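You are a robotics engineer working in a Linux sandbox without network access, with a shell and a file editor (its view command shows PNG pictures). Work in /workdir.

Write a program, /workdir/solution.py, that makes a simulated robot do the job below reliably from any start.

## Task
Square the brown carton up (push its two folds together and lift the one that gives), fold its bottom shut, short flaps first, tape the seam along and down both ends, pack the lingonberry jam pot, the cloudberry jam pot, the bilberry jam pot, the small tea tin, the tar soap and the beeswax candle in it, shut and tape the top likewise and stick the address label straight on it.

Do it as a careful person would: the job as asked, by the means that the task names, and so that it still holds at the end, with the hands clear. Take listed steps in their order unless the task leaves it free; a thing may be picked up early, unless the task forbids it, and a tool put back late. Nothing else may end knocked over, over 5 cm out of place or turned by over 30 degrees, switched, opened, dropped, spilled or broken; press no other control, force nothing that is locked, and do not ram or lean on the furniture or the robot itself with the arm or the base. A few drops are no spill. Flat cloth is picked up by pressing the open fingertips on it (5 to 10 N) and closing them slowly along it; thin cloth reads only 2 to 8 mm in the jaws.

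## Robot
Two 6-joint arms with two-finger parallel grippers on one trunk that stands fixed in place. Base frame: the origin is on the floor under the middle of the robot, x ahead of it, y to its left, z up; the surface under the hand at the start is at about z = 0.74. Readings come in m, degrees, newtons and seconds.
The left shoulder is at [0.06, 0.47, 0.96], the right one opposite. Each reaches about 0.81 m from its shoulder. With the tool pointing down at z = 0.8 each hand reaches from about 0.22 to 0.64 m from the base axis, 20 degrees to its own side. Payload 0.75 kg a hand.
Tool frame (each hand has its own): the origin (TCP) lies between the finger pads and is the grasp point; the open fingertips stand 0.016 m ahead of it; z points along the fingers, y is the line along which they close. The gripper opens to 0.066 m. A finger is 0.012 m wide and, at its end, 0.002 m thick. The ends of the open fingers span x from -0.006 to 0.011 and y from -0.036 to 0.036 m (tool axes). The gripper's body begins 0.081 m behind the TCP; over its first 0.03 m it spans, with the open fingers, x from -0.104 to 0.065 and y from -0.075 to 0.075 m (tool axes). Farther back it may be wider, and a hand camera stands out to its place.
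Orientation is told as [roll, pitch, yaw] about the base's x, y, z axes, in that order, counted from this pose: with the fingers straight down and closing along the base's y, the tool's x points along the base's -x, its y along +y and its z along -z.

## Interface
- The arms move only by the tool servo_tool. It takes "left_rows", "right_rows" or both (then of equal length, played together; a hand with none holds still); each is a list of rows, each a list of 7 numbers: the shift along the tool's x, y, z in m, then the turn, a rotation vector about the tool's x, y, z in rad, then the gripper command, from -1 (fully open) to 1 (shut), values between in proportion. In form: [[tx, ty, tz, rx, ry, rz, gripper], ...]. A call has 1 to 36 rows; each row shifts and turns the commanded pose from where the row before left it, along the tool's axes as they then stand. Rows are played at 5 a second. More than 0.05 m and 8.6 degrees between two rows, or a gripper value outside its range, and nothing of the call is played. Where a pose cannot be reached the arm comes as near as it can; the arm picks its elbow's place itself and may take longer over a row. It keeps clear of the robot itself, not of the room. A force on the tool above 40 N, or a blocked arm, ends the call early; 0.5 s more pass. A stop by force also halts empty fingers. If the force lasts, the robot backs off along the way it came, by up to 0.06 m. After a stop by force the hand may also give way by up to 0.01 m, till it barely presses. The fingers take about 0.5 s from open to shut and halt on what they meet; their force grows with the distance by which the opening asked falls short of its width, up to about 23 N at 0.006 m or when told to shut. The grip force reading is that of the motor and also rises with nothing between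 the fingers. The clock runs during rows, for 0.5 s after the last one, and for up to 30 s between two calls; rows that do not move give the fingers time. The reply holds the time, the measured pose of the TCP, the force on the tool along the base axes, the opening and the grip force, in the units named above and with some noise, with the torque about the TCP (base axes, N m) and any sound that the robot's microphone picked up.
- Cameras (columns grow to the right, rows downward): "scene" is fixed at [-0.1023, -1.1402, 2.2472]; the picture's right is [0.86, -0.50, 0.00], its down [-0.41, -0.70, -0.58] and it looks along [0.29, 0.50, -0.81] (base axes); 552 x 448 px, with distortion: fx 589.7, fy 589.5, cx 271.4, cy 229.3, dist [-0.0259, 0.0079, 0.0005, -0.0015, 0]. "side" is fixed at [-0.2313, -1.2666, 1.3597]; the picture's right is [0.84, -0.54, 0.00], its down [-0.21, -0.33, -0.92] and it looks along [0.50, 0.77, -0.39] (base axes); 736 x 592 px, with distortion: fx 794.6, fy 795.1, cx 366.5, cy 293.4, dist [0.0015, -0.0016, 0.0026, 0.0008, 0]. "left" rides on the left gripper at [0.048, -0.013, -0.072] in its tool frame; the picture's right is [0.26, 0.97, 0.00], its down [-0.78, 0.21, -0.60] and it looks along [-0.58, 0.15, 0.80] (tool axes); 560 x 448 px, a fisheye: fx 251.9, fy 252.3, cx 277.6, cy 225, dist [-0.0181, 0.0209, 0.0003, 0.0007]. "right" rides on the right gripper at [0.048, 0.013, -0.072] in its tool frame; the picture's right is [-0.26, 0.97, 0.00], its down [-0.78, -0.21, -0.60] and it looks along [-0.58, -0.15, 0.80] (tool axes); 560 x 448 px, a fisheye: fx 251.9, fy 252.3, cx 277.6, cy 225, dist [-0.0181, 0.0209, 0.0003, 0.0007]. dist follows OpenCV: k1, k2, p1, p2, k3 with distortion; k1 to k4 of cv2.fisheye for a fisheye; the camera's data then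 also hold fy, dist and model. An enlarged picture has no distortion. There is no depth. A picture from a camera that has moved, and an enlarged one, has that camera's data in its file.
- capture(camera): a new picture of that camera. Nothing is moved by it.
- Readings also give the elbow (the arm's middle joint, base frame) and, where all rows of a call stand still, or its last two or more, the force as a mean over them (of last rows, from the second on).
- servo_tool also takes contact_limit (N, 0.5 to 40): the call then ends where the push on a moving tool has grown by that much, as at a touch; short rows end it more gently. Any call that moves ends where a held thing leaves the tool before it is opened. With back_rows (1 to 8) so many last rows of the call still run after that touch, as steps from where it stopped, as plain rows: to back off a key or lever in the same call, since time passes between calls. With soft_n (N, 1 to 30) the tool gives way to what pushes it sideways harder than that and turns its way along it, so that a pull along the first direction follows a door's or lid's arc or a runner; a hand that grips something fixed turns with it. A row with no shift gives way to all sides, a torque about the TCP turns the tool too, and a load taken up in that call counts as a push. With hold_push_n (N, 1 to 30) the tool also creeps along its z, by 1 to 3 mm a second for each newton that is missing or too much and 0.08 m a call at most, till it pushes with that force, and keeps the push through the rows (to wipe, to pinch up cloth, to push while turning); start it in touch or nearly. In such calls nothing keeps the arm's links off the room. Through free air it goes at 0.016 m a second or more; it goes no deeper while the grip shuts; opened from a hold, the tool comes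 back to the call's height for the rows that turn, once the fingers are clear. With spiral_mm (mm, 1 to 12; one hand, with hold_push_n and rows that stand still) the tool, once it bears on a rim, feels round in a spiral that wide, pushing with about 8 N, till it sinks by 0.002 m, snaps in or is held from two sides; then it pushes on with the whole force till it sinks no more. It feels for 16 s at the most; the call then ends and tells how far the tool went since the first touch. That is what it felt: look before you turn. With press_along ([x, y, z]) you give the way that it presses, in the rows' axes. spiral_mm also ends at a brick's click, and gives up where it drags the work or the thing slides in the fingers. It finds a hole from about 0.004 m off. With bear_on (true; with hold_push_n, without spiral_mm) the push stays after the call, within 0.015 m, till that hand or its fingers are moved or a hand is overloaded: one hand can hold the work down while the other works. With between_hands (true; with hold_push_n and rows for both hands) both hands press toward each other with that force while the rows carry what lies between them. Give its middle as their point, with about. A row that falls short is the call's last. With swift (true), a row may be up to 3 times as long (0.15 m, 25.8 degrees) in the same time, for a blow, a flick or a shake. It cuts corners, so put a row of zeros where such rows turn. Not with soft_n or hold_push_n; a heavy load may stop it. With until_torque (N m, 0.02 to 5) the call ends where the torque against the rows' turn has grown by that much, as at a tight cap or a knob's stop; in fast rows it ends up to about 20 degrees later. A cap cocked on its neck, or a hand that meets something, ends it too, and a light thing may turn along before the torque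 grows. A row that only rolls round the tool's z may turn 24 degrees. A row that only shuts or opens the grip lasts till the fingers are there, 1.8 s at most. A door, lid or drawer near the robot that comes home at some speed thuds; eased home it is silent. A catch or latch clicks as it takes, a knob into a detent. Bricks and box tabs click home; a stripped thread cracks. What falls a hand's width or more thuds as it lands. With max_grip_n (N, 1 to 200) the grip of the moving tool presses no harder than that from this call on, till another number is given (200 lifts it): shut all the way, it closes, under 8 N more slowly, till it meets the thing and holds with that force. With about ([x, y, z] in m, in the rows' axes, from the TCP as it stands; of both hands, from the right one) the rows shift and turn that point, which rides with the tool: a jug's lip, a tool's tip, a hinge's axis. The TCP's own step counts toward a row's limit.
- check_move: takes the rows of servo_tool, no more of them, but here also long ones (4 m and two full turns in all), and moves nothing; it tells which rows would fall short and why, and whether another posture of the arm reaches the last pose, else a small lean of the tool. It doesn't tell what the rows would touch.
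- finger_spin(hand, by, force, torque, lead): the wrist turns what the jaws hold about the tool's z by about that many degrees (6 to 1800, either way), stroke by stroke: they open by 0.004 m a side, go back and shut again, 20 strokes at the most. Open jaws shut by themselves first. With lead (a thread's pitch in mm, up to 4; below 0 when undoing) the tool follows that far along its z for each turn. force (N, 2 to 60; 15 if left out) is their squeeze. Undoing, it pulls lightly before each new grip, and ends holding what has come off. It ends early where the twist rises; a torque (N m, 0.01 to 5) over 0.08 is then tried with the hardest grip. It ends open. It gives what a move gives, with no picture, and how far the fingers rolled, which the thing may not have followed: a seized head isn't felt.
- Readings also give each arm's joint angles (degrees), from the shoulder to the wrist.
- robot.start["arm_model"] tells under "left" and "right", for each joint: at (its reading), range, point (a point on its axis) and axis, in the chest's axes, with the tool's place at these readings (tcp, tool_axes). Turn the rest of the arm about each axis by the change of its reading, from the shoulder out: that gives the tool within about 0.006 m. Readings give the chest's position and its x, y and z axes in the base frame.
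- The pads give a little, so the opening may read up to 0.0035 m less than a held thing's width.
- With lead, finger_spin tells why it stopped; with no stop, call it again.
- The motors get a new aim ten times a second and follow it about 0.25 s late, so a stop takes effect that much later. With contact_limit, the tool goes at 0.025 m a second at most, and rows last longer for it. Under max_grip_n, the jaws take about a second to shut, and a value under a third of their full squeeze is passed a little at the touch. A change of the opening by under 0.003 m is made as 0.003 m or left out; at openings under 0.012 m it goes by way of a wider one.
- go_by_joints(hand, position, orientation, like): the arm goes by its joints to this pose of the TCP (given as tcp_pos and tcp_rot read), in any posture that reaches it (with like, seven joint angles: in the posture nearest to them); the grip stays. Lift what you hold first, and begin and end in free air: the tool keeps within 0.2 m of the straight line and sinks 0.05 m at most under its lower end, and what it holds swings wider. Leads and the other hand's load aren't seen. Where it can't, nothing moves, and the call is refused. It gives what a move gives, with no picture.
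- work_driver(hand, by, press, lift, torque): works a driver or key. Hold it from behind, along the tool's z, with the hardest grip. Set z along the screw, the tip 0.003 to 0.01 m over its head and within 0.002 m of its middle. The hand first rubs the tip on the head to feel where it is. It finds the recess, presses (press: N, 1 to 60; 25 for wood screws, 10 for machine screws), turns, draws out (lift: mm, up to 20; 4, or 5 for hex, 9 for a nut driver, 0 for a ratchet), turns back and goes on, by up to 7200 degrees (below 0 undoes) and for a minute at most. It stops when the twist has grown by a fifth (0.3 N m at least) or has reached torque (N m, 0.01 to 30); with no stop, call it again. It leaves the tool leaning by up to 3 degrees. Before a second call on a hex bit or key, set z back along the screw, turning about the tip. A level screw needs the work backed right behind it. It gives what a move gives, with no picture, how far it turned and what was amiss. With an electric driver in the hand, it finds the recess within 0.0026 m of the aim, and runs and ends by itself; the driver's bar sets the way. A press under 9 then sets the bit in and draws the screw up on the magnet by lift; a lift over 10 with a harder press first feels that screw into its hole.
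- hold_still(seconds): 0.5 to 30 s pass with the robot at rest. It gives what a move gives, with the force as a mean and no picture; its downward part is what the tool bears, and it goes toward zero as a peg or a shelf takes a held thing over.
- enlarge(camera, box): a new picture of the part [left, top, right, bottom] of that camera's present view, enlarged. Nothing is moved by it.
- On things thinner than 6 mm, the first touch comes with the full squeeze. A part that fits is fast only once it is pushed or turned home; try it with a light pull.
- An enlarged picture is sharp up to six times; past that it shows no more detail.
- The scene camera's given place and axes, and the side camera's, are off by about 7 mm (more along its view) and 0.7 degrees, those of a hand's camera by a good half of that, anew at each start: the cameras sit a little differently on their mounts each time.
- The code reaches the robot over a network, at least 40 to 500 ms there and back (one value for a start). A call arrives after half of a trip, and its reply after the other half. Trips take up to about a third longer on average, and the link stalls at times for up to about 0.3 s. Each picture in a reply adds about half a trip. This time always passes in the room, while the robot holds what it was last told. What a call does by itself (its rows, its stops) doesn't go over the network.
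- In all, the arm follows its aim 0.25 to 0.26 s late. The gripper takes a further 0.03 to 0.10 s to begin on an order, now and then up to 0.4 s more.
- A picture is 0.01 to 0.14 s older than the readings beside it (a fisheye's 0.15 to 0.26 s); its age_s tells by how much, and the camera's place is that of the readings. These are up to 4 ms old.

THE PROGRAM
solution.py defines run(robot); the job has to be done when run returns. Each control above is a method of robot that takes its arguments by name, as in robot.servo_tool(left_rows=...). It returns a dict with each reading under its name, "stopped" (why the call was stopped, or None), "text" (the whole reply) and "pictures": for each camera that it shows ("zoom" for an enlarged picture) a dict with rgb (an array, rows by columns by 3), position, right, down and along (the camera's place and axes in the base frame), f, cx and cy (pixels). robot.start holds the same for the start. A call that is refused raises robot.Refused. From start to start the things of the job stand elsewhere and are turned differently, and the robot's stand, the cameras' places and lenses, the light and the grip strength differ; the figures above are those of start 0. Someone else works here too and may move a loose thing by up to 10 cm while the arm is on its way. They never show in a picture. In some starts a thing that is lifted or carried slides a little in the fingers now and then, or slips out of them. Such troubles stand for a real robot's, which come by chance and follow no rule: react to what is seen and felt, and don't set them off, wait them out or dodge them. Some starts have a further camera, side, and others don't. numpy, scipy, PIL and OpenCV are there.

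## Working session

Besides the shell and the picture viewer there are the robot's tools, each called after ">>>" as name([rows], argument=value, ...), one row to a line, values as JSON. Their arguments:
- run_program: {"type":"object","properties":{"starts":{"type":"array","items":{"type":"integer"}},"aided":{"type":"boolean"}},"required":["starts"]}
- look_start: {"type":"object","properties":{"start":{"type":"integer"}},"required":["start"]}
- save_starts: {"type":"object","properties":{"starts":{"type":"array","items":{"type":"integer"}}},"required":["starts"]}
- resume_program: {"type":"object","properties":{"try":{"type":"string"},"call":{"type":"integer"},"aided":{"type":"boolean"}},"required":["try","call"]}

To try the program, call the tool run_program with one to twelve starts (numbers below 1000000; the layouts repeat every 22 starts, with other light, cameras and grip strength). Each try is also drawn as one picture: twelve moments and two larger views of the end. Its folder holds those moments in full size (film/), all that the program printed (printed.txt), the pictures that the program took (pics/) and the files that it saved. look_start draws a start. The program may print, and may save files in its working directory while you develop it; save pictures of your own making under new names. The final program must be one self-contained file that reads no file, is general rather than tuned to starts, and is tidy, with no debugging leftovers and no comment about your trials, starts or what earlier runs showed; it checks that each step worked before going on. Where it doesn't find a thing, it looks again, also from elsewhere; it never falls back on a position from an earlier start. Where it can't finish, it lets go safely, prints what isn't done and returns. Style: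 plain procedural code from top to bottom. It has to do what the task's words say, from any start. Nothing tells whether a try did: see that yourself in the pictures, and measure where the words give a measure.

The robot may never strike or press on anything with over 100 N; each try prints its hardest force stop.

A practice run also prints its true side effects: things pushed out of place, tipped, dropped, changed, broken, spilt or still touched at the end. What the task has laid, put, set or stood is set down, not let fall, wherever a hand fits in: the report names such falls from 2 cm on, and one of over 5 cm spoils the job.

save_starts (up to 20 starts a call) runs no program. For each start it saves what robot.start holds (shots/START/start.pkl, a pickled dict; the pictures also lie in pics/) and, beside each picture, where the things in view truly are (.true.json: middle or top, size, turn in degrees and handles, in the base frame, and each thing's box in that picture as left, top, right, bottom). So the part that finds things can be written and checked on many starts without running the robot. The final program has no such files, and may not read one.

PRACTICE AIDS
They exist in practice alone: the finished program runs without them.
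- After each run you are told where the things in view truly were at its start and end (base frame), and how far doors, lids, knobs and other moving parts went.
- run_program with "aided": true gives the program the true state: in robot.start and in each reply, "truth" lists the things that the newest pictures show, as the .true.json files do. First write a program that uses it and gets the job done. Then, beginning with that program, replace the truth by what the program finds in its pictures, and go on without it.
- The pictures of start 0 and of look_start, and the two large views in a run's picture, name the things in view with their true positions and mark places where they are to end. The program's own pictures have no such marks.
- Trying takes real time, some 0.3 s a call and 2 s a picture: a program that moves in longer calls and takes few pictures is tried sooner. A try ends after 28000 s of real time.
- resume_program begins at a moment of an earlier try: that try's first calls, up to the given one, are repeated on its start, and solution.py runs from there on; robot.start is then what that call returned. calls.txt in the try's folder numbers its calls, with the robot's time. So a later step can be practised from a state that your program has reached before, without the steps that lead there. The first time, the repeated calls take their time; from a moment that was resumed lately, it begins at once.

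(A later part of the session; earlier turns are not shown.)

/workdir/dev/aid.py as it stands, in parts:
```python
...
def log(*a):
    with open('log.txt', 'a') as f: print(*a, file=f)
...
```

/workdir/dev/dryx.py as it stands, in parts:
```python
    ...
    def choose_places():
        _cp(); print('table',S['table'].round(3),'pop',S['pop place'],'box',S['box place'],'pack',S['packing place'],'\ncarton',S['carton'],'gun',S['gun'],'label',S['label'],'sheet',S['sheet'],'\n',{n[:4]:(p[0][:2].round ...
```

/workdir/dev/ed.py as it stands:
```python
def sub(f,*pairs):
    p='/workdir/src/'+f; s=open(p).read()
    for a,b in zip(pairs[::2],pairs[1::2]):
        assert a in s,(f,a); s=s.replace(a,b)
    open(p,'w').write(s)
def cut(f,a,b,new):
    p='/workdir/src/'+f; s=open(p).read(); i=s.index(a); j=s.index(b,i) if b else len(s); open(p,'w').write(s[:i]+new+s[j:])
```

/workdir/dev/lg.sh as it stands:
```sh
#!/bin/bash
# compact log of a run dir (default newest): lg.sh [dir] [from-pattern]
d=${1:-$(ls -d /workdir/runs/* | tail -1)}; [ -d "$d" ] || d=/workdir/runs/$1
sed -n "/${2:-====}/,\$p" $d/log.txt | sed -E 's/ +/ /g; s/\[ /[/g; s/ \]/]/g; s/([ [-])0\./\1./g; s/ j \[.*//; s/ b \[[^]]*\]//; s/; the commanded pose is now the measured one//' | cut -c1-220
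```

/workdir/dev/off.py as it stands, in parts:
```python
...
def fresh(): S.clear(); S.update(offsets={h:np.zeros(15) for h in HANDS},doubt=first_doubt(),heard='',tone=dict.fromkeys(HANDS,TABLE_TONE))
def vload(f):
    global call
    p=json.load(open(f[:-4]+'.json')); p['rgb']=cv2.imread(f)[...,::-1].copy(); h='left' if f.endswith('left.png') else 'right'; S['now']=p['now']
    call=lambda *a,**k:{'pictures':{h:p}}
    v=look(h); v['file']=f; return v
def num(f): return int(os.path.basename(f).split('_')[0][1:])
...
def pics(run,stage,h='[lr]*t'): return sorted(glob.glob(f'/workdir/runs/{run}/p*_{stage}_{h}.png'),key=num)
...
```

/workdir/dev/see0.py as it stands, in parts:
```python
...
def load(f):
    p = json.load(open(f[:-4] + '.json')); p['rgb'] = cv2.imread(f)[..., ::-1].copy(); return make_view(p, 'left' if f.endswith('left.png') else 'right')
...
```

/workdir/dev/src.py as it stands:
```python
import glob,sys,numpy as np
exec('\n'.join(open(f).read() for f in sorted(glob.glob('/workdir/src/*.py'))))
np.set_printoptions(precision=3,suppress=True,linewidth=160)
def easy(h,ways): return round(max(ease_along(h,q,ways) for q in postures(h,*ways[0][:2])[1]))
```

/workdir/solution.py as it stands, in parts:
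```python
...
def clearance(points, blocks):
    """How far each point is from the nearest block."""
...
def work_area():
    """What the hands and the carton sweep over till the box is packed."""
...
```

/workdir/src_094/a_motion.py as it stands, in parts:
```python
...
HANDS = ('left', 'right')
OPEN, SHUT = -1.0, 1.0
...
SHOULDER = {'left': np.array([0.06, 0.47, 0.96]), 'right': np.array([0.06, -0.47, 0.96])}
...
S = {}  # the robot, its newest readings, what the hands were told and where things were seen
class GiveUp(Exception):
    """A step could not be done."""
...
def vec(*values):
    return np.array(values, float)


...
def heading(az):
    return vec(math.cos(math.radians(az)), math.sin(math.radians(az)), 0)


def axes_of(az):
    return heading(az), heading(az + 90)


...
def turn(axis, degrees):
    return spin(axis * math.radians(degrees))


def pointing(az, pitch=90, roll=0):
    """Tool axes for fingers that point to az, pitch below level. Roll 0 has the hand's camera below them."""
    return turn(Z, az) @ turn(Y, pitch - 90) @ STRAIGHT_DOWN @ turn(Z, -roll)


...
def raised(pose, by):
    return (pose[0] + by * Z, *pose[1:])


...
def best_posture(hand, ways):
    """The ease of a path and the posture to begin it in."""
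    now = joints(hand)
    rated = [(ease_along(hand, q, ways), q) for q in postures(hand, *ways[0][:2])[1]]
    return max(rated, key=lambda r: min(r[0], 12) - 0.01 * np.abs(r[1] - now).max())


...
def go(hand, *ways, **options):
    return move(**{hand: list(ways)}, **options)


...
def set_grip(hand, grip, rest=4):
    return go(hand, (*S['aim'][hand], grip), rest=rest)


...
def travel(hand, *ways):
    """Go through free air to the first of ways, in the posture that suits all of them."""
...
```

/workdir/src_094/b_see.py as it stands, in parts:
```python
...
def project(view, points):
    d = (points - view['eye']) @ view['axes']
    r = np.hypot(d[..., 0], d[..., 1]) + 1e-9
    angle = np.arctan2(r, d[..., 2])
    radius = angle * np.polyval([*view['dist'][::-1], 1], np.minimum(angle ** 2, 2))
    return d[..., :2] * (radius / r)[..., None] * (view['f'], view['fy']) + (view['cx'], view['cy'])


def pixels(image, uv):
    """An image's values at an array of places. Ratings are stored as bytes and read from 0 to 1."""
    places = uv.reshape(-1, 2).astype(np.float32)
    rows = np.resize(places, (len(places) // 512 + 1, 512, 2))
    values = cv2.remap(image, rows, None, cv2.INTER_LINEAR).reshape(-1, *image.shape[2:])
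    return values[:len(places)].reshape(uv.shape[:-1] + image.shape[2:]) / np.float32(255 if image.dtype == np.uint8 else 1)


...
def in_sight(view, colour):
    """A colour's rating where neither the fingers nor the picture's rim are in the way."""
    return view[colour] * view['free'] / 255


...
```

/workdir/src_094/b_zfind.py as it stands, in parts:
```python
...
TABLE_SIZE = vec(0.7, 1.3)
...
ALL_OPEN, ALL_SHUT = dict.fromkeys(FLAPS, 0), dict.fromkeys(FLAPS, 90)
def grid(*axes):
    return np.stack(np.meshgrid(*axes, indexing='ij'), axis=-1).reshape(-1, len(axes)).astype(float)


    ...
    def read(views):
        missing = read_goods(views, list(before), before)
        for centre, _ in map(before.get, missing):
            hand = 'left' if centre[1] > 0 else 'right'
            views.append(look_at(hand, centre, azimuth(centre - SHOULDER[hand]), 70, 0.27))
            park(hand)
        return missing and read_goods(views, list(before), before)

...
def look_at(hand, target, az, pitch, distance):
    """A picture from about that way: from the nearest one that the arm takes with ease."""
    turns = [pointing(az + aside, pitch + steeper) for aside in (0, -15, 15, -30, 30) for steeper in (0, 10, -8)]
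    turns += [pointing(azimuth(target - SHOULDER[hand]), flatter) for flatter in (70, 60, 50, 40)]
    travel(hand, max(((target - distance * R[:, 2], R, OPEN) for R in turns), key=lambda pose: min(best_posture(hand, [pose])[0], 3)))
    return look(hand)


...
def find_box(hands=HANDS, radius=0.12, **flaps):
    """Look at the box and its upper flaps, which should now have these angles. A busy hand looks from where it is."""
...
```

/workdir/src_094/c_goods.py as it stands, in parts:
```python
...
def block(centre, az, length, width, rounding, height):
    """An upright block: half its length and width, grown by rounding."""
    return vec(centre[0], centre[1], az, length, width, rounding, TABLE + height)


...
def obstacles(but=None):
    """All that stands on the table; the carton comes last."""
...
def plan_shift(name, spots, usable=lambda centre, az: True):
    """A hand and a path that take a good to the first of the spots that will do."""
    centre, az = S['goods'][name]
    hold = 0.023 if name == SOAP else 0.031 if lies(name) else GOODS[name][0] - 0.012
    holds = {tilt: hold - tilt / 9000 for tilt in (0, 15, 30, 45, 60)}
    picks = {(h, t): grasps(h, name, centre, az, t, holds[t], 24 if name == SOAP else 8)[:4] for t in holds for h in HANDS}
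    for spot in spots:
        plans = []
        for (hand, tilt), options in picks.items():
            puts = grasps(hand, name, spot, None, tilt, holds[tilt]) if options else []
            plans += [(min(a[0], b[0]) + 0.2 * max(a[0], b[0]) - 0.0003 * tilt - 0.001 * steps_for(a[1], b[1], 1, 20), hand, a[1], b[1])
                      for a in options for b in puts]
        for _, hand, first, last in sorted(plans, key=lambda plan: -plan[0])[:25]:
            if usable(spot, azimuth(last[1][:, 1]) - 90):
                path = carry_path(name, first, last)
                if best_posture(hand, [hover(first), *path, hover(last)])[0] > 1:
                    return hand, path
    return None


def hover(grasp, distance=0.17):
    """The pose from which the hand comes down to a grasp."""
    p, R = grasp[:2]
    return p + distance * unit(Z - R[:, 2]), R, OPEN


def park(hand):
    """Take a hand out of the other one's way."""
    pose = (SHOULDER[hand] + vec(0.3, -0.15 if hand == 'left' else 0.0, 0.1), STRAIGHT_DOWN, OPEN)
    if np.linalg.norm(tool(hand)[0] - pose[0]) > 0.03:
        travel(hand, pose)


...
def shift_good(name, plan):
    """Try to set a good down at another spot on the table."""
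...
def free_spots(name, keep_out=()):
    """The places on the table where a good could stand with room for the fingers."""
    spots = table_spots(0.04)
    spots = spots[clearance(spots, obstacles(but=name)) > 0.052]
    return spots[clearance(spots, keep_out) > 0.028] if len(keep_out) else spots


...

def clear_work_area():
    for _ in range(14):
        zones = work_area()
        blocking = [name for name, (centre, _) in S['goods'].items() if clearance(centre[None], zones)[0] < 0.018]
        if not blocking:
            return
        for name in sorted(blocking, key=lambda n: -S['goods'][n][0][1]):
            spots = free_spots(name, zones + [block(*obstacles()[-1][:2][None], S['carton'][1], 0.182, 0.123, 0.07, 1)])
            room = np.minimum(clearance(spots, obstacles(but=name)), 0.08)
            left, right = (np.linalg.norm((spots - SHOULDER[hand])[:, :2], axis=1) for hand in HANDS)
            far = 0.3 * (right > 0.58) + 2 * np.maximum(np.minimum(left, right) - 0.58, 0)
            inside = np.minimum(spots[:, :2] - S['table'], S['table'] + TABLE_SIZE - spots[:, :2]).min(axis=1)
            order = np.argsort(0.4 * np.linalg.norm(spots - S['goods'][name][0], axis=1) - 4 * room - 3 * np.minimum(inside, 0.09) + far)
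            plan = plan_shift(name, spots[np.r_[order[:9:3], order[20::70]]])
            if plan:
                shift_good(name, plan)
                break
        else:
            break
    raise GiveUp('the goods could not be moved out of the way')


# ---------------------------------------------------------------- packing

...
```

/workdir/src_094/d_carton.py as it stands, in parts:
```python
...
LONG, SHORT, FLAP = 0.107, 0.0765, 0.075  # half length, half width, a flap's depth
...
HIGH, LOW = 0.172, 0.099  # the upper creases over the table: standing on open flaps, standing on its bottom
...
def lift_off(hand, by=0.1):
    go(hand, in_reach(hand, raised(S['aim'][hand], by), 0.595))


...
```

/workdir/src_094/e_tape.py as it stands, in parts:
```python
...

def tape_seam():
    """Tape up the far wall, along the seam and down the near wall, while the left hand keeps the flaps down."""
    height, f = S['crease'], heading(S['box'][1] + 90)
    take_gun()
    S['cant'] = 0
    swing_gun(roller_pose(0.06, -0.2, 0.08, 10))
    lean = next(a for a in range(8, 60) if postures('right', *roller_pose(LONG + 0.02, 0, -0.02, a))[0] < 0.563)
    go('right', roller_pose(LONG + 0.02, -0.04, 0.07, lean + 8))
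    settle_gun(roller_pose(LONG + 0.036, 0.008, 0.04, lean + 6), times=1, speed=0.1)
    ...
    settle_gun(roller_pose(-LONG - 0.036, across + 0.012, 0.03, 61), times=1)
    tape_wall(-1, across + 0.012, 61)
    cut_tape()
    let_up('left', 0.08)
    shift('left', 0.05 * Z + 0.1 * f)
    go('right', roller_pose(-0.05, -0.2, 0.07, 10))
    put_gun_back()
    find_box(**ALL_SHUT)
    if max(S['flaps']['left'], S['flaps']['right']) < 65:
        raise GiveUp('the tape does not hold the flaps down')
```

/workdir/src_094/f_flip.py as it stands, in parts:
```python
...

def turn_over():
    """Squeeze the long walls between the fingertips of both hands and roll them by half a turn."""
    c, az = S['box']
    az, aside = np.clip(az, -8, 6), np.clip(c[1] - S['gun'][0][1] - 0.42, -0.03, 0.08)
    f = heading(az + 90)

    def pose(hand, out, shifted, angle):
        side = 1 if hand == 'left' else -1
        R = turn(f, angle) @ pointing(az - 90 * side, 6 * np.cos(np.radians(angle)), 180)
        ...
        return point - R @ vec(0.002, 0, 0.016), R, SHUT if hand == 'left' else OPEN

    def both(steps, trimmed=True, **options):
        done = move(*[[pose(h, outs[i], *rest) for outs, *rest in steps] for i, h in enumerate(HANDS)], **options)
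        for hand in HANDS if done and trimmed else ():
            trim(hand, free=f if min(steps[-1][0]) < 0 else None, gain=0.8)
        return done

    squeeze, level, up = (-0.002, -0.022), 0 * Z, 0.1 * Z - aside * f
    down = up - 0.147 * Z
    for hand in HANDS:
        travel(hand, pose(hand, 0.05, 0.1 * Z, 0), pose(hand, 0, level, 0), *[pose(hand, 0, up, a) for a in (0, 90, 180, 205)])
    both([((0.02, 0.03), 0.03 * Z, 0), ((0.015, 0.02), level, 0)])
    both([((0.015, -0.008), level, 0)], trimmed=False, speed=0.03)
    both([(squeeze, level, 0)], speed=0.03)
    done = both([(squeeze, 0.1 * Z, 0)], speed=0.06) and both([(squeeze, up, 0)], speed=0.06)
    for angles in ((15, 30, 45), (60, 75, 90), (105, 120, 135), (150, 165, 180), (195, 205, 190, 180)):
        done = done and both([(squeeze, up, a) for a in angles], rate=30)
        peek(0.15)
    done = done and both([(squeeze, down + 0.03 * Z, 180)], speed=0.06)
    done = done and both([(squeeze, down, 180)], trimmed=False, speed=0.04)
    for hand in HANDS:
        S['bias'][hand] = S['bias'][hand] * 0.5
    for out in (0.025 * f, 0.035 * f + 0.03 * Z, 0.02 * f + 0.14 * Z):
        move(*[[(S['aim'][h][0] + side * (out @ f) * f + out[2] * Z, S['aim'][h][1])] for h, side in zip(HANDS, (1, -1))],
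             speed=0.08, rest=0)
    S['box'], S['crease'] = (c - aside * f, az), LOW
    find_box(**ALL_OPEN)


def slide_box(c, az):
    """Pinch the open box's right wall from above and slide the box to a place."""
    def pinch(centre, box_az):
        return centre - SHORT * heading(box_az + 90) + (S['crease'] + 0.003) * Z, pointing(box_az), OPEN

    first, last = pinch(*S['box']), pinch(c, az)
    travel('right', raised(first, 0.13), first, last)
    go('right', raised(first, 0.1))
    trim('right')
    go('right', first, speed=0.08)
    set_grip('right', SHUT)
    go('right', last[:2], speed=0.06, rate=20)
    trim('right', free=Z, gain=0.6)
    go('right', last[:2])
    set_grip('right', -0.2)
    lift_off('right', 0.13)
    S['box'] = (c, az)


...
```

```bash
cd /workdir && sed -n '1,110p' src/b_see.py
```

```text
# ---------------------------------------------------------------- pictures

COLOURS = {  # ranges of log(red / green), log(green / blue) and log brightness
    'table': ((0.38, 0.8), (-0.08, 0.23), (2.9, 5.2)), 'card': ((0.08, 0.4), (0.17, 0.47), (3.6, 5.6)),
    'brown': ((0.3, 0.8), (0.3, 1.2), (2.9, 5.2)), 'white': ((-0.12, 0.12), (-0.12, 0.12), (4.9, 6)),
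    'yellow': ((0, 0.4), (0.55, 1.3), (4.45, 5.6)), 'orange': ((0.33, 0.7), (0.55, 2), (4.1, 5.4)),
    'red': ((0.85, 2), (-0.5, 0.35), (3.2, 5.2)), 'purple': ((0.25, 0.9), (-1, -0.15), (2.9, 5)),
    'green': ((-1, 0), (0.17, 0.7), (2.9, 5.2))}
TABLE_TONE = vec(0.54, 0.075, 4.98)  # the table's two colour ratios and its log red, as COLOURS expects them
ARM_SPREAD = np.r_[0.9, 0.6, 0.6, 2.6, 2.2, 2.1, [0.015] * 3, [0.0035] * 3, [0.006] * 3]  # joints, foot, camera mount
PICTURE_SPREAD = np.r_[[0.0015] * 3, [0.005] * 3]
FINGER = np.array([(0.01, 0, 0.016), (-0.005, 0, 0.016), (-0.026, 0, -0.066), (0.017, 0.048, -0.04), (0.01, 0.05, -0.066)])


def offset_effects(hand, q, point):
    """How a point of the hand's camera shifts and turns with each of the arm's offsets."""
    moved = [offset_pose(hand, (point, np.eye(3)), q, change) for change in 0.01 * np.eye(9)]
    return np.c_[np.array([np.r_[p - point, rotvec_of(R)] for p, R in moved]).T * 100, np.kron(np.eye(2), pose_of(hand, q)[1])]


def first_doubt():
    """The covariance of both arms' offsets before any picture: they cancel for a lowered tool ahead of its shoulder."""
    sureness = []
    for hand in HANDS:
        point = SHOULDER[hand] + vec(0.34, 0, -0.11)
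        effects = offset_effects(hand, postures(hand, point, STRAIGHT_DOWN)[1][0], point)[:3] * (np.arange(15) < 9) / 0.002
        sureness.append(np.diag(ARM_SPREAD ** -2) + effects.T @ effects)
    return np.linalg.inv(block_diag(*sureness))


def place_camera(view, offsets, own=np.zeros(6)):
    eye, axes = offset_pose(view['hand'], view['read'], view['q'], offsets)
    error = view['effects'][:, 9:] @ offsets[9:] + own
    view['eye'], view['axes'] = eye + error[:3], spin(error[3:]) @ axes


def project(view, points):
    d = (points - view['eye']) @ view['axes']
    r = np.hypot(d[..., 0], d[..., 1]) + 1e-9
    angle = np.arctan2(r, d[..., 2])
    radius = angle * np.polyval([*view['dist'][::-1], 1], np.minimum(angle ** 2, 2))
    return d[..., :2] * (radius / r)[..., None] * (view['f'], view['fy']) + (view['cx'], view['cy'])


def pixels(image, uv):
    """An image's values at an array of places. Ratings are stored as bytes and read from 0 to 1."""
    places = uv.reshape(-1, 2).astype(np.float32)
    rows = np.resize(places, (len(places) // 512 + 1, 512, 2))
    values = cv2.remap(image, rows, None, cv2.INTER_LINEAR).reshape(-1, *image.shape[2:])
    return values[:len(places)].reshape(uv.shape[:-1] + image.shape[2:]) / np.float32(255 if image.dtype == np.uint8 else 1)


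def log_colours(view):
    return np.log(cv2.GaussianBlur(view['rgb'].astype(np.float32), (0, 0), 0.9) + 10)


def sort_colours(view):
    """Rate each pixel for each colour, after taking out the camera's cast."""
    (r, g, b), tone, rated = cv2.split(log_colours(view)), S['tone'][view['hand']], {}
    cast = TABLE_TONE - tone
    tint = np.dstack([r - g + cast[0] / tone[0] * (r - g), g - b + cast[1] / tone[0] * (r - g), (r + g + b) / 3 + 0.7 * cast[2]])
    view['tint'] = tint = tint.astype(np.float32)
    for name, ranges in COLOURS.items():
        low, high = np.float32(ranges).T
        rated[name] = np.clip(np.minimum(tint - low, high - tint).min(axis=2) / 0.08 + 0.5, 0, 1)
    thing = 1 - rated['table']
    rated.update(carton=np.maximum(rated['card'], 0.6 * rated['brown']), can=thing * (1 - rated['card']),
                 dark=np.clip((4 - tint[..., 2]) / 0.6, 0, 1) * thing)
    view.update({name: np.uint8(255 * rating + 0.5) for name, rating in rated.items()})


def in_sight(view, colour):
    """A colour's rating where neither the fingers nor the picture's rim are in the way."""
    return view[colour] * view['free'] / 255


def learn_casts(views):
    """Take each camera's colour cast from how it shows the table."""
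    spots = grid(np.arange(0.33, 0.62, 0.01), np.arange(-0.75, 0.15, 0.01), [TABLE])
    for hand in HANDS:
        samples = [pixels(log_colours(view), project(view, spots))[pixels(view['free'], project(view, spots)) > 0.9]
                   for view in views if view['hand'] == hand]
        r, g, b = np.concatenate(samples).T
        reddish = (r - g > 0.25) & (g - b < 0.45 * (r - g))
        if reddish.sum() > 200:
            S['tone'][hand] = np.median(np.c_[r - g, g - b, r][reddish], axis=0)
    for view in views:
        sort_colours(view)


def look(hand):
    """A picture from a hand's camera, with its colours sorted and the fingers masked."""
    picture = call('capture', camera=hand)['pictures'][hand]
    eye, axes = np.array(picture['position'], float), np.array([picture[k] for k in ('right', 'down', 'along')], float).T
    view = dict(picture, hand=hand, q=joints(hand), read=(eye, axes), eye=eye, axes=axes, effects=offset_effects(hand, joints(hand), eye))
    rows, columns = np.indices(picture['rgb'].shape[:2])
    free = ((np.hypot(columns - view['cx'], rows - view['cy']) < 1.1 * view['f']) & (rows < 405)).astype(np.uint8)
    p, R = read_tool(hand)
    for side in (-1, 1):
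        corners = project(view, p + ((FINGER + gap(hand) / 2 * Y) * (1, side, 1)) @ R.T)
        cv2.fillConvexPoly(free, cv2.convexHull(corners.astype(np.int32)), 0)
    view['free'] = cv2.erode(free, np.ones((13, 13)), borderValue=0).astype(np.float32)
    sort_colours(view)
    place_camera(view, S['offsets'][hand])
    return view


# ---------------------------------------------------------------- shapes
# A thing's state is its x, y and azimuth, and for the carton also the angles of its walls and flaps.
```

```bash
cd /workdir && cat dev/off.py; grep -n "LONG, SHORT\|LOW, HIGH\|FLAP =" src/*.py | head
```

```text
# offline harness: real perception code on saved pictures
exec(open('/workdir/dev/src.py').read()); sys.path.insert(0,'/workdir/dev'); from mont import mont
import json,pickle,os,time
def fresh(): S.clear(); S.update(offsets={h:np.zeros(15) for h in HANDS},doubt=first_doubt(),heard='',tone=dict.fromkeys(HANDS,TABLE_TONE))
def vload(f):
    global call
    p=json.load(open(f[:-4]+'.json')); p['rgb']=cv2.imread(f)[...,::-1].copy(); h='left' if f.endswith('left.png') else 'right'; S['now']=p['now']
    call=lambda *a,**k:{'pictures':{h:p}}
    v=look(h); v['file']=f; return v
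def num(f): return int(os.path.basename(f).split('_')[0][1:])
def truth_near(f,span=6):
    T={}
    for g in sorted(glob.glob(os.path.dirname(f)+'/p[0-9]*.json'),key=num):
        if ('survey' in f and 'survey' in g) or ('survey' not in f and num(f)<=num(g)<=num(f)+span):
            for t in json.load(open(g))['truth'] or []: T.setdefault(t['name'].replace('brown carton ',''),t)
    return T
def draw(v,states,k=2):
    im=cv2.resize(v['rgb'][...,::-1],None,fx=k,fy=k,interpolation=cv2.INTER_CUBIC); fr=cv2.resize(v['free'],None,fx=k,fy=k); im[fr<.5]=im[fr<.5]*0.6
    for n,s in states.items():
        m=match(v,n,s,1.5)
        for (u,w),g,r in zip(m['uv'],m['weight'],m['rim']): cv2.circle(im,(int((u+.5)*k),int((w+.5)*k)),2 if r else 1,(255,255,0) if g>.4 else (255,0,255),-1)
    return im
def pics(run,stage,h='[lr]*t'): return sorted(glob.glob(f'/workdir/runs/{run}/p*_{stage}_{h}.png'),key=num)
def log(*a): print(*a)
def true_states(T):
    o={}
    for n,t in T.items():
        k={'red tape gun':'gun','address label':'label','brown carton':'carton'}.get(n,n)
        if k in GOODS or k in('gun','label','carton'): o[k]=vec(*t['centre'][:2],t['yaw']+90*(k=='label'))
    return o
def report(T):
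    out=[]
    for k,s in true_states(T).items():
        p=S['goods'].get(k) if k in GOODS else S.get(k)
        out.append(k[:4]+(' MISSING' if p is None else ' %+.0f,%+.0f'%tuple((p[0][:2]-s[:2])*1000)+('' if k in GOODS and k!=SOAP else ',%+.1f'%wrap(p[1]-s[2],180 if k==SOAP else 360))))
    return ' | '.join(out)
src/d_carton.py:3:LONG, SHORT, FLAP = 0.107, 0.0765, 0.075  # half length, half width, a flap's depth
```

```bash
cd /workdir && sed -n 1,8p src/d_carton.py; cat > /tmp/t.py <<'E'
exec(open('/workdir/dev/off.py').read())
for run in sorted(os.listdir('/workdir/runs')):
    if run[:3] not in('092','093','094'): continue
    out=[]
    for stage in ('tape_seam','turn_over'):
        fs=pics(run,stage)
        tn=pics(run,'turn_over')
        if not tn: continue
        fs=[f for f in fs if num(f)<num(tn[0])][-2:] if stage=='tape_seam' else fs[:2]
        for f in fs:
            fresh(); p=json.load(open(f[:-4]+'.json'))
            S.update({a:pickle.loads(bytes.fromhex(b)) for a,b in p['S'].items()})
            v=vload(f); c,az=S['box']
            pts=c+HIGH*Z+grid(np.arange(-.06,.061,.01),np.arange(-.06,.061,.005))@axes_of(az)
            out.append('%.2f'%pixels(in_sight(v,'orange'),project(v,pts)).mean())
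        out.append('|')
    if out: print(run,*out)
E
python3 /tmp/t.py
```

```text
# ---------------------------------------------------------------- squaring the carton up

LONG, SHORT, FLAP = 0.107, 0.0765, 0.075  # half length, half width, a flap's depth
GYRATION, FRICTION = 0.108, 0.5  # the flat carton's mean radius on the table; the fingertips' hold on its edge
FOLDING_Y = -0.14  # farther left, the right arm cannot fold the carton over
HIGH, LOW = 0.172, 0.099  # the upper creases over the table: standing on open flaps, standing on its bottom


092_start0 0.36 0.39 | 0.00 0.00 |
092_start20 0.36 0.38 | 0.00 0.00 |
092_start3 0.36 0.36 | 0.00 0.00 |
092_start5 0.36 0.38 | 0.00 0.00 |
093_start26 0.32 0.36 | 0.00 0.00 |
093_start28 0.38 0.39 | 0.00 0.00 |
093_start29 0.37 0.37 | 0.00 0.00 |
093_start30 0.36 0.38 | 0.00 0.00 |
093_start32 0.35 0.36 | 0.00 0.00 |
093_start37 0.36 0.37 | 0.00 0.00 |
094_start23 0.37 0.36 | 0.00 0.00 |
094_start24 0.37 0.39 | 0.36 0.32 |
094_start27 0.36 0.36 | 0.00 0.00 |
094_start28 0.37 0.39 | 0.00 0.00 |
094_start34 0.39 0.36 | 0.00 0.00 |
094_start35 0.36 0.36 | 0.00 0.00 |
094_start38 0.36 0.36 | 0.00 0.00 |
094_start39 0.38 0.37 | 0.00 0.00 |
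094_start41 0.37 0.36 | 0.00 0.00 |
094_start43 0.37 0.37 | 0.00 0.00 |
```

```bash
cd /workdir && bash dev/lg.sh 094_start27 '==== *pack' | cut -c1-200 | sed -n '18,90p' | grep -v "^ detour"; bash dev/lg.sh 094_start38 '==== *pack' | cut -c1-200 | head -20
```

```text
 good lingonberry jam pot [.653 -.18 30.] .77
 ERR find_good ling +3,-1 cpu 0
[420] t778 pick_up:1133 r p [.637 -.181 .815] e [-5 -1 -12] [-1 1 0] F [-13 -8 3] gap 66
[421] t780 pick_up:1135 r p [.651 -.18 .787] e [-2 0 -1] [0 0 0] F [-14 -8 3] gap 66
[422] t782 pick_up:1136 r p [.652 -.179 .786] e [0 1 -1] [0 0 0] F [-10 -5 3] gap 47
[423] t784 carry:1146 r p [.653 -.177 .906] e [1 1 -7] [-1 1 0] F [-5 -2 -5] gap 47
[424] t790 carry:1148 r p [.378 -.675 .831] e [5 3 24] [1 -2 0] F [1 -2 3] gap 47
[425] t791 shift_good:1168 r p [.371 -.677 .791] e [-1 0 3] [0 0 0] F [1 0 3] gap 47
[426] t793 back_off:1113 r p [.371 -.677 .791] e [-1 0 3] [0 0 0] F [0 0 4] gap 66
[427] t794 back_off:1114 r p [.346 -.676 .87] e [-3 1 -5] [1 1 0] F [3 -3 -5] gap 66
 good lingonberry jam pot [.373 -.678 .] .78
 ERR find_good ling +3,+0 cpu 0
[429] t796 back_off:1116 r p [.326 -.676 .946] e [-3 2 -6] [1 1 0] F [0 0 -6] gap 66
[430] t798 T pick_up:1125 r p [.353 -.671 .963] e [-3 2 -6] [1 0 0] F [-5 4 -2] gap 66
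[431] t799 pick_up:1126 r p [.362 -.675 .889] e [-2 0 -1] [0 1 0] F [0 0 4] gap 66
 good lingonberry jam pot [.372 -.677 .] .82
 ERR find_good ling +2,+1 cpu 0
[433] t801 pick_up:1133 r p [.367 -.677 .838] e [-2 0 -2] [0 0 0] F [1 -1 4] gap 66
[434] t802 pick_up:1135 r p [.372 -.677 .8] e [0 1 0] [0 0 0] F [1 -1 4] gap 66
[435] t804 pick_up:1136 r p [.372 -.677 .8] e [0 0 0] [0 0 0] F [0 -1 5] gap 47
[436] t806 carry:1146 r p [.367 -.672 .83] e [-6 5 0] [1 1 0] F [0 -1 -9] gap 47
[437] t812 carry:1148 r p [.412 -.276 1.] e [4 -2 1] [-2 1 0] F [8 6 0] gap 47
[438] t814 pack_good:1246 r p [.407 -.276 .86] e [-1 -2 11] [0 -1 0] F [0 1 3] gap 47
[439] t816 pack_good:1248 r p [.413 -.281 .819] e [-2 1 1] [0 0 0] F [0 0 2] gap 47
[440] t817 pack_good:1249 r p [.413 -.282 .819] e [-2 0 0] [0 0 0] F [-2 -2 2] gap 58
[441] t820 pack_good:1251 r p [.407 -.273 1.009] e [-1 1 -10] [-1 0 0] F [1 1 -4] gap 58
[443] t822 travel:306 r p [.407 -.274 1.01] e [-1 1 -9] [-1 0 0] F [0 1 -5] gap 66
[444] t824 T look_at:889 r p [.249 -.369 1.119] e [1 -1 -3] [0 0 0] F [3 2 4] gap 66
 box [.37 -.246 -.332 93.241 5.909 -1.305 -2.474 6.206] .96
 ERR find_box -1,+2,-.3 tilt 90 f-1/-0 n6/0 l-2/-1 r6/2 at [.37 -.246] -0 cpu 4
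[446] t835 T pick_up:1125 r p [.571 -.227 .934] e [-3 0 -9] [-1 1 0] F [-16 -2 0] gap 66
[447] t836 pick_up:1126 r p [.565 -.199 .865] e [-2 -1 -4] [-1 1 0] F [2 0 4] gap 66
 good cloudberry jam pot [.561 -.161 .] .77
 ERR find_good clou +0,+4 cpu 0
[449] t838 pick_up:1133 r p [.56 -.179 .814] e [-5 -2 -9] [-1 2 0] F [-14 -3 3] gap 66
[450] t840 pick_up:1135 r p [.561 -.163 .784] e [0 -2 -2] [0 0 0] F [-13 -5 5] gap 66
[451] t842 pick_up:1136 r p [.562 -.162 .784] e [1 -1 -2] [0 0 0] F [-17 -6 4] gap 47
[452] !! ['right hand out of reach, approached as far as the arm can: row 12 (row 12: the arm is stretched; short by .017 m and .0 degrees)']
[452] t845 carry:1146 r p [.561 -.163 1.007] e [0 0 0] [0 0 0] F [-8 -2 -2] gap 47
 LOW EASE -2 right carry:1151
[453] !! ['right hand out of reach, approached as far as the arm can: row 1 (row 1: the arm is stretched; short by .027 m and .0 degrees)']
[453] t846 carry:1151 r p [.561 -.163 1.006] e [0 0 0] [0 0 0] F [4 2 0] gap 47
[454] t849 carry:1152 r p [.562 -.162 .814] e [1 -1 8] [0 -1 0] F [1 -1 2] gap 47
[455] t850 carry:1154 r p [.558 -.162 .784] e [-3 0 -2] [0 0 0] F [-15 -6 3] gap 47
[456] t852 back_off:1113 r p [.56 -.161 .786] e [-2 1 0] [0 0 0] F [-14 -6 4] gap 66
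[457] t854 back_off:1114 r p [.566 -.193 .851] e [-4 1 -18] [0 2 0] F [3 1 -6] gap 66
 good cloudberry jam pot [.56 -.165 .] .31
 ERR find_good clou +3,+3 cpu 0
[459] t855 back_off:1116 r p [.575 -.223 .925] e [-3 1 -18] [0 2 0] F [1 0 -5] gap 66
[460] t857 T park:1104 r p [.362 -.469 1.054] e [2 1 -6] [0 1 0] F [7 1 2] gap 66
[461] t858 T look_round:844 l p [.339 .281 1.049] e [-1 1 -1] [0 0 0] F [0 0 4] gap 66
[463] t860 T look_round:844 l p [.416 .182 1.042] e [-4 2 -8] [1 1 0] F [-6 6 -2] gap 66
[465] t862 T look_round:844 l p [.3 .041 1.043] e [0 1 -7] [1 0 0] F [-6 12 -5] gap 66
[467] t864 T look_round:844 l p [.441 .2 1.036] e [1 0 -14] [1 2 0] F [10 -4 2] gap 66
[469] t866 T look_round:844 l p [.397 .001 1.04] e [-3 1 -10] [1 1 0] F [-8 9 -4] gap 66
[471] t868 T park:1104 l p [.362 .318 1.053] e [2 -2 -7] [0 1 0] F [7 -5 1] gap 66
[472] t870 T look_round:844 r p [.339 -.798 1.043] e [-1 2 -7] [1 1 0] F [-7 8 -4] gap 66
[474] t872 T look_round:844 r p [.421 -.621 1.04] e [1 -1 -10] [1 2 0] F [8 -5 2] gap 66
[476] t873 T look_round:844 r p [.342 -.501 1.045] e [2 -1 -5] [0 1 0] F [7 -1 2] gap 66
[478] t876 T look_round:844 r p [.418 -.451 1.044] e [-2 -1 -6] [0 1 0] F [-8 -3 -4] gap 66
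[480] t878 T look_round:844 r p [.451 -.381 1.041] e [1 -1 -9] [0 1 0] F [8 2 3] gap 66
[482] t880 T look_round:844 r p [.418 -.272 1.043] e [-2 -2 -7] [-1 1 0] F [-7 -4 -3] gap 66
[484] t881 T look_round:844 r p [.299 -.172 1.044] e [-1 -2 -6] [-1 0 0] F [-5 -7 -5] gap 66
[486] t884 T look_round:844 r p [.42 -.25 1.038] e [0 0 -12] [-1 2 0] F [10 4 2] gap 66
[488] t886 T park:1104 r p [.362 -.468 1.053] e [2 2 -7] [0 1 0] F [8 0 2] gap 66
 supports {'tar so': .89, 'cloudb': .63, 'bilber': .75, 'small ': .75, 'beeswa': .73}
 toppled? bilberry jam pot .05 .385080510325853 [.311 -.976 90.816] .6837353676416627
 toppled? bilberry jam pot .13 .38762588165913325 [.311 -.976 90.816] .6837353676416627
 toppled? bilberry jam pot .3 .3867358015423411 [.311 -.976 90.816] .6837353676416627
 ERR find_goods tar +2,+1,+0.2 | clou +2,+1 | bilb +2,+3 | smal +0,+3 | bees +1,+1 cpu 28
[489] t918 T pick_up:1125 r p [.575 -.227 .934] e [-1 -2 -9] [0 1 0] F [-7 -1 1] gap 66
[490] t919 pick_up:1126 r p [.566 -.198 .863] e [-2 -2 -6] [-1 1 0] F [2 -1 4] gap 66
 good cloudberry jam pot [.559 -.161 .] .75
==== pack 370 t760 09:41:00
[371] t765 T slide_box:2085 r p [.389 -.258 .966] e [-4 -2 -6] [-1 1 0] F [-8 -5 -4] gap 66
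[372] t766 slide_box:2086 r p [.391 -.256 .941] e [-1 0 -1] [0 0 0] F [1 0 4] gap 66
[373] t769 slide_box:2088 r p [.392 -.256 .842] e [0 0 0] [0 0 0] F [2 2 4] gap 66
[374] t771 slide_box:2089 r p [.392 -.256 .84] e [-1 0 -2] [0 0 0] F [-3 -1 3] gap 3
[375] t774 slide_box:2090 r p [.418 -.319 .84] e [-3 8 -2] [0 0 0] F [2 4 4] gap 3
[376] t775 slide_box:2092 r p [.421 -.324 .84] e [-1 2 -2] [0 0 1] F [0 3 4] gap 3
[377] t777 slide_box:2093 r p [.421 -.329 .84] e [-1 -2 -2] [0 0 0] F [-2 1 3] gap 40
[378] t779 lift_off:1313 r p [.422 -.333 .958] e [0 -6 -14] [-1 2 0] F [1 1 -6] gap 40
[379] t781 T look_at:889 l p [.278 -.096 1.083] e [-4 0 -12] [2 1 0] F [-4 15 -5] gap 66
[381] t783 travel:306 r p [.422 -.333 .96] e [0 -6 -12] [-1 2 0] F [-1 0 -4] gap 66
[382] t785 T look_at:889 r p [.301 -.366 1.118] e [0 0 -4] [-1 1 0] F [4 2 6] gap 66
[384] t787 T park:1104 l p [.363 .319 1.052] e [3 -1 -8] [1 1 0] F [9 -5 2] gap 66
 box [.423 -.25 -.614 93.043 6.453 .595 1.009 5.969] .96
 ERR find_box -3,+2,+0.4 tilt 90 f1/-0 n6/1 l1/-0 r6/4 at [.423 -.25] -1 cpu 4
GAVE UP the lingonberry jam pot is not packed
[385] t819 T park:1104 r p [.357 -.469 1.055] e [-3 1 -5] [0 1 0] F [-6 0 -5] gap 66
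==== end 385 t819 09:42:54
```

```bash
cd /workdir && cat dev/sv.py | head -30; python3 dev/sv.py 093_start32 094_start38 094_start39 094_start41 094_start43 2>&1 | grep -v supports | cut -c1-250; ls dev/scene_*
```

```text
# offline survey of runs
exec(open('/workdir/dev/off.py').read())
log=lambda *a: print(' '.join('%2.0f'%(100*v) for v in a[1].values()),end=' ')
for run in sys.argv[1:]:
    fresh(); fs=pics(run,'survey')[:13]; V=[vload(f) for f in fs]; T=truth_near(fs[0]); print(run,read_survey(V),report(T),S['table'].round(3),flush=True)
    pickle.dump({k:v for k,v in S.items() if k!='now'},open(f'/workdir/dev/SV_{run}.pk','wb'))
    pickle.dump({k:S[k] for k in('goods','gun','label','sheet','carton','table')},open('/workdir/dev/scene_%d.pk'%(int(run.split('start')[1])%22),'wb'))
95 95 91 93 96 94 093_start32 [] cart -2,+4,+0.6 | ling -2,+1 | clou -3,+2 | bilb -2,+2 | smal -3,+2 | tar  -2,+1,+0.5 | bees -2,+1 | labe -4,+3,+0.3 | gun -0,+5,+1.1 [ 0.213 -1.047]
96 88 83 81 95 91 094_start38 [] cart -1,+3,+0.3 | ling -2,+3 | clou -3,-1 | bilb -1,-1 | smal -0,+2 | tar  -0,-0,-0.8 | bees -2,-0 | labe -2,-0,-0.0 | gun +1,+3,+0.2 [ 0.312 -0.948]
99 93 94 87 92 92 094_start39 [] cart -1,+1,-0.5 | ling +0,+0 | clou +0,-1 | bilb +2,-0 | smal +1,+1 | tar  +2,-1,-1.4 | bees +3,-0 | labe +2,-2,-1.0 | gun -2,+2,-0.2 [ 0.213 -0.952]
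97 90 90 89 95 80 094_start41 [] cart -0,+2,-0.1 | ling -1,+0 | clou +2,-1 | bilb +0,-0 | smal +2,-0 | tar  +3,+0,-0.3 | bees +1,-2 | labe +0,-1,-0.1 | gun +1,+4,+0.1 [ 0.213 -1.002]
100 90 92 90 95 95 094_start43 [] cart -1,+2,+0.1 | ling -1,+2 | clou +1,-0 | bilb -1,-0 | smal +0,+0 | tar  -1,+1,+0.2 | bees +1,+1 | labe -0,-0,+0.2 | gun -0,+4,+0.0 [ 0.262 -0.998]
dev/scene_0.pk
dev/scene_1.pk
dev/scene_10.pk
dev/scene_11.pk
dev/scene_12.pk
dev/scene_13.pk
dev/scene_14.pk
dev/scene_15.pk
dev/scene_16.pk
dev/scene_17.pk
dev/scene_18.pk
dev/scene_19.pk
dev/scene_2.pk
dev/scene_20.pk
dev/scene_21.pk
dev/scene_3.pk
dev/scene_4.pk
dev/scene_5.pk
dev/scene_6.pk
dev/scene_7.pk
dev/scene_8.pk
dev/scene_9.pk
```

```bash
cd /workdir && cat > /tmp/t.py <<'E'
exec(open('/workdir/dev/src.py').read())
import pickle
for k in range(22):
    S.clear(); S.update(pickle.load(open(f'/workdir/dev/scene_{k}.pk','rb'))); S['wall angle']=2; S['toppled']=set(); choose_places()
    z=work_area()
    print(k,'pack x %.2f'%S['packing place'][0][0],'lab',S['label'][0][:2].round(2),' '.join('%s(%.2f,%.2f)'%(n[:2],*c[:2]) for n,(c,a) in S['goods'].items() if clearance(c[None],z)[0]>=0.018 and -0.5<c[1]<0.15 and c[0]>0.45))
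E
python3 /tmp/t.py
```

```text
0 pack x 0.37 lab [ 0.6  -0.05] 
1 pack x 0.37 lab [ 0.6  -0.02] 
2 pack x 0.37 lab [ 0.51 -0.02] 
3 pack x 0.37 lab [ 0.6  -0.02] ta(0.60,-0.18)
4 pack x 0.37 lab [0.54 0.03] 
5 pack x 0.37 lab [ 0.54 -0.02] cl(0.56,-0.16)
6 pack x 0.42 lab [0.6  0.14] 
7 pack x 0.37 lab [ 0.58 -0.07] cl(0.60,-0.28)
8 pack x 0.37 lab [ 0.6  -0.02] 
9 pack x 0.37 lab [0.64 0.07] li(0.61,-0.04)
10 pack x 0.37 lab [ 0.61 -0.11] 
11 pack x 0.37 lab [0.63 0.16] li(0.58,0.04)
12 pack x 0.42 lab [0.65 0.13] 
13 pack x 0.37 lab [ 0.6  -0.12] 
14 pack x 0.37 lab [0.62 0.11] sm(0.57,-0.00)
15 pack x 0.37 lab [ 0.65 -0.12] 
16 pack x 0.42 lab [0.62 0.04] li(0.63,-0.07)
17 pack x 0.37 lab [0.57 0.06] cl(0.55,-0.06)
18 pack x 0.42 lab [0.65 0.13] 
19 pack x 0.37 lab [ 0.57 -0.02] be(0.58,0.09)
20 pack x 0.37 lab [ 0.56 -0.02] bi(0.54,0.12)
21 pack x 0.37 lab [ 0.59 -0.03] 
```

```bash
cd /workdir && cat > /tmp/e.py <<'E'
exec(open('/workdir/dev/ed.py').read())
cut('c_goods.py','def clear_work_area():','# ---------------------------------------------------------------- packing','''def goods_in(zones):
    names = [name for name, (centre, _) in S['goods'].items() if clearance(centre[None], zones)[0] < 0.018]
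    return sorted(names, key=lambda name: -S['goods'][name][0][1])


def plan_parking(name, zones):
    """A way to set a good down outside of zones: near by, with room round it and in the right arm's reach."""
    spots = free_spots(name, zones + [block(obstacles()[-1][:2], S['carton'][1], 0.182, 0.123, 0.07, 1)])
    room = np.minimum(clearance(spots, obstacles(but=name)), 0.08)
    left, right = (np.linalg.norm((spots - SHOULDER[hand])[:, :2], axis=1) for hand in HANDS)
    far = 0.3 * (right > 0.58) + 2 * np.maximum(np.minimum(left, right) - 0.58, 0)
    inside = np.minimum(spots[:, :2] - S['table'], S['table'] + TABLE_SIZE - spots[:, :2]).min(axis=1)
    order = np.argsort(0.4 * np.linalg.norm(spots - S['goods'][name][0], axis=1) - 4 * room - 3 * np.minimum(inside, 0.09) + far)
    return plan_shift(name, spots[np.r_[order[:9:3], order[20::70]]])


def clear_work_area():
    """Move the goods out of the carton's way, and also those that the box would later stand in front of."""
    zones = work_area() + [block(S['packing place'][0] + vec(0.24, 0.085, 0), 0, 0.14, 0.18, 0, 1)]
    for _ in range(16):
        for name in goods_in(zones):
            plan = plan_parking(name, zones)
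            if plan:
                shift_good(name, plan)
                break
        else:
            break
    if goods_in(work_area()):
        raise GiveUp('the goods could not be moved out of the way')


''')
sub('c_goods.py',"if best_posture(hand, [hover(first), *path, hover(last)])[0] > 1:","if best_posture(hand, [hover(first), first, *(raised(pose, 0.025) for pose in path[1:-1]), last, hover(last)])[0] > 1:")
cut('f_flip.py','def turn_over():',"    def both(",'''def roll_box():
    """Squeeze the long walls between the fingertips of both hands and roll them by half a turn."""
    c, az = S['box']
    az, aside = np.clip(az, -8, 6), np.clip(c[1] - S['gun'][0][1] - 0.42, -0.03, 0.08)
    f = heading(az + 90)
    squeeze, level, up = (-0.002, -0.022), 0 * Z, 0.1 * Z - aside * f
    down, rolls = up - 0.147 * Z, {}

    def pose(hand, out, shifted, angle, roll=None):
        side = 1 if hand == 'left' else -1
        R = turn(f, angle) @ pointing(az - 90 * side, 6 * np.cos(np.radians(angle)), 180 + rolls.get(hand, roll))
        point = c + 0.117 * Z + shifted + side * (SHORT + 0.002 + out) * f
        return point - R @ vec(0.002, 0, 0.016), R, SHUT if hand == 'left' else OPEN

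    def whole_path(hand, roll=None):
        steps = [(0.05, 0.1 * Z, 0), (0.02, level, 0), *[(0, up, a) for a in (0, 90, 180, 205, 180)], (0, down, 180), (0.06, down, 180)]
        return [pose(hand, *step, roll) for step in steps]

''')
sub('f_flip.py','''    squeeze, level, up = (-0.002, -0.022), 0 * Z, 0.1 * Z - aside * f
    down = up - 0.147 * Z
    for hand in HANDS:
        travel(hand, pose(hand, 0.05, 0.1 * Z, 0), pose(hand, 0, level, 0), *[pose(hand, 0, up, a) for a in (0, 90, 180, 205)])
''','''    for hand in HANDS:
        rolls[hand] = max((0, -5, 5, -10, 10, -15), key=lambda roll: min(best_posture(hand, whole_path(hand, roll))[0], 6) - 0.05 * abs(roll))
        travel(hand, *whole_path(hand))
    log('rolls', rolls)
''')
sub('f_flip.py','''    S['box'], S['crease'] = (c - aside * f, az), LOW
    find_box(**ALL_OPEN)
''','''    S['box'] = (c - aside * f, az)


def turn_over():
    for _ in range(3):
        roll_box()
        park('left')
        if not shows_tape(HIGH):
            S['crease'] = LOW
            return find_box(**ALL_OPEN)
        find_box()
    raise GiveUp('the box does not turn over')
''')
sub('f_flip.py','''    go('right', first, speed=0.08)
    set_grip('right', SHUT)
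''','''    if not go('right', first, speed=0.06):
        return lift_off('right', 0.08)
    set_grip('right', SHUT)
''')
sub('e_tape.py','''def tape_seam():''','''def shows_tape(height):
    """Look whether there is tape over the box's middle at that height."""
    c, az = S['box']
    view = look_at('right', c + height / 2 * Z, az + 45, 60, 0.34)
    points = c + height * Z + grid(np.arange(-0.06, 0.061, 0.01), np.arange(-0.06, 0.061, 0.005)) @ axes_of(az)
    return pixels(in_sight(view, 'orange'), project(view, points)).mean() > 0.12


def tape_seam():''')
sub('e_tape.py',"if max(S['flaps']['left'], S['flaps']['right']) < 65:","if max(S['flaps']['left'], S['flaps']['right']) < 65 or not shows_tape(height):")
E
python3 /tmp/e.py; cat dev/dryx.py 2>/dev/null | head; grep -n "def lift_off" -A8 src/*.py; cat dev/ed.py
```

```text
if __import__('os').environ.get('X'):
    _cp=choose_places
    def choose_places():
        _cp(); print('table',S['table'].round(3),'pop',S['pop place'],'box',S['box place'],'pack',S['packing place'],'\ncarton',S['carton'],'gun',S['gun'],'label',S['label'],'sheet',S['sheet'],'\n',{n[:4]:(p[0][:2].round(2).tolist(),round(p[1])) for n,p in S['goods'].items()})
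src/d_carton.py:18:def lift_off(hand, by=0.1):
src/d_carton.py-19-    go(hand, in_reach(hand, raised(S['aim'][hand], by), 0.595))
src/d_carton.py-20-
src/d_carton.py-21-
src/d_carton.py-22-def feel(hand, pose, direction, first, last):
src/d_carton.py-23-    """Step from a pose along a direction till the hand lags or is pushed back. Tells how far to aim for a bare touch."""
src/d_carton.py-24-    lags, pushes = [], []
src/d_carton.py-25-    for distance in np.arange(first, last, 0.004):
src/d_carton.py-26-        if not go(hand, (pose[0] + distance * direction, *pose[1:]), speed=0.05):
def sub(f,*pairs):
    p='/workdir/src/'+f; s=open(p).read()
    for a,b in zip(pairs[::2],pairs[1::2]):
        assert a in s,(f,a); s=s.replace(a,b)
    open(p,'w').write(s)
def cut(f,a,b,new):
    p='/workdir/src/'+f; s=open(p).read(); i=s.index(a); j=s.index(b,i) if b else len(s); open(p,'w').write(s[:i]+new+s[j:])
```

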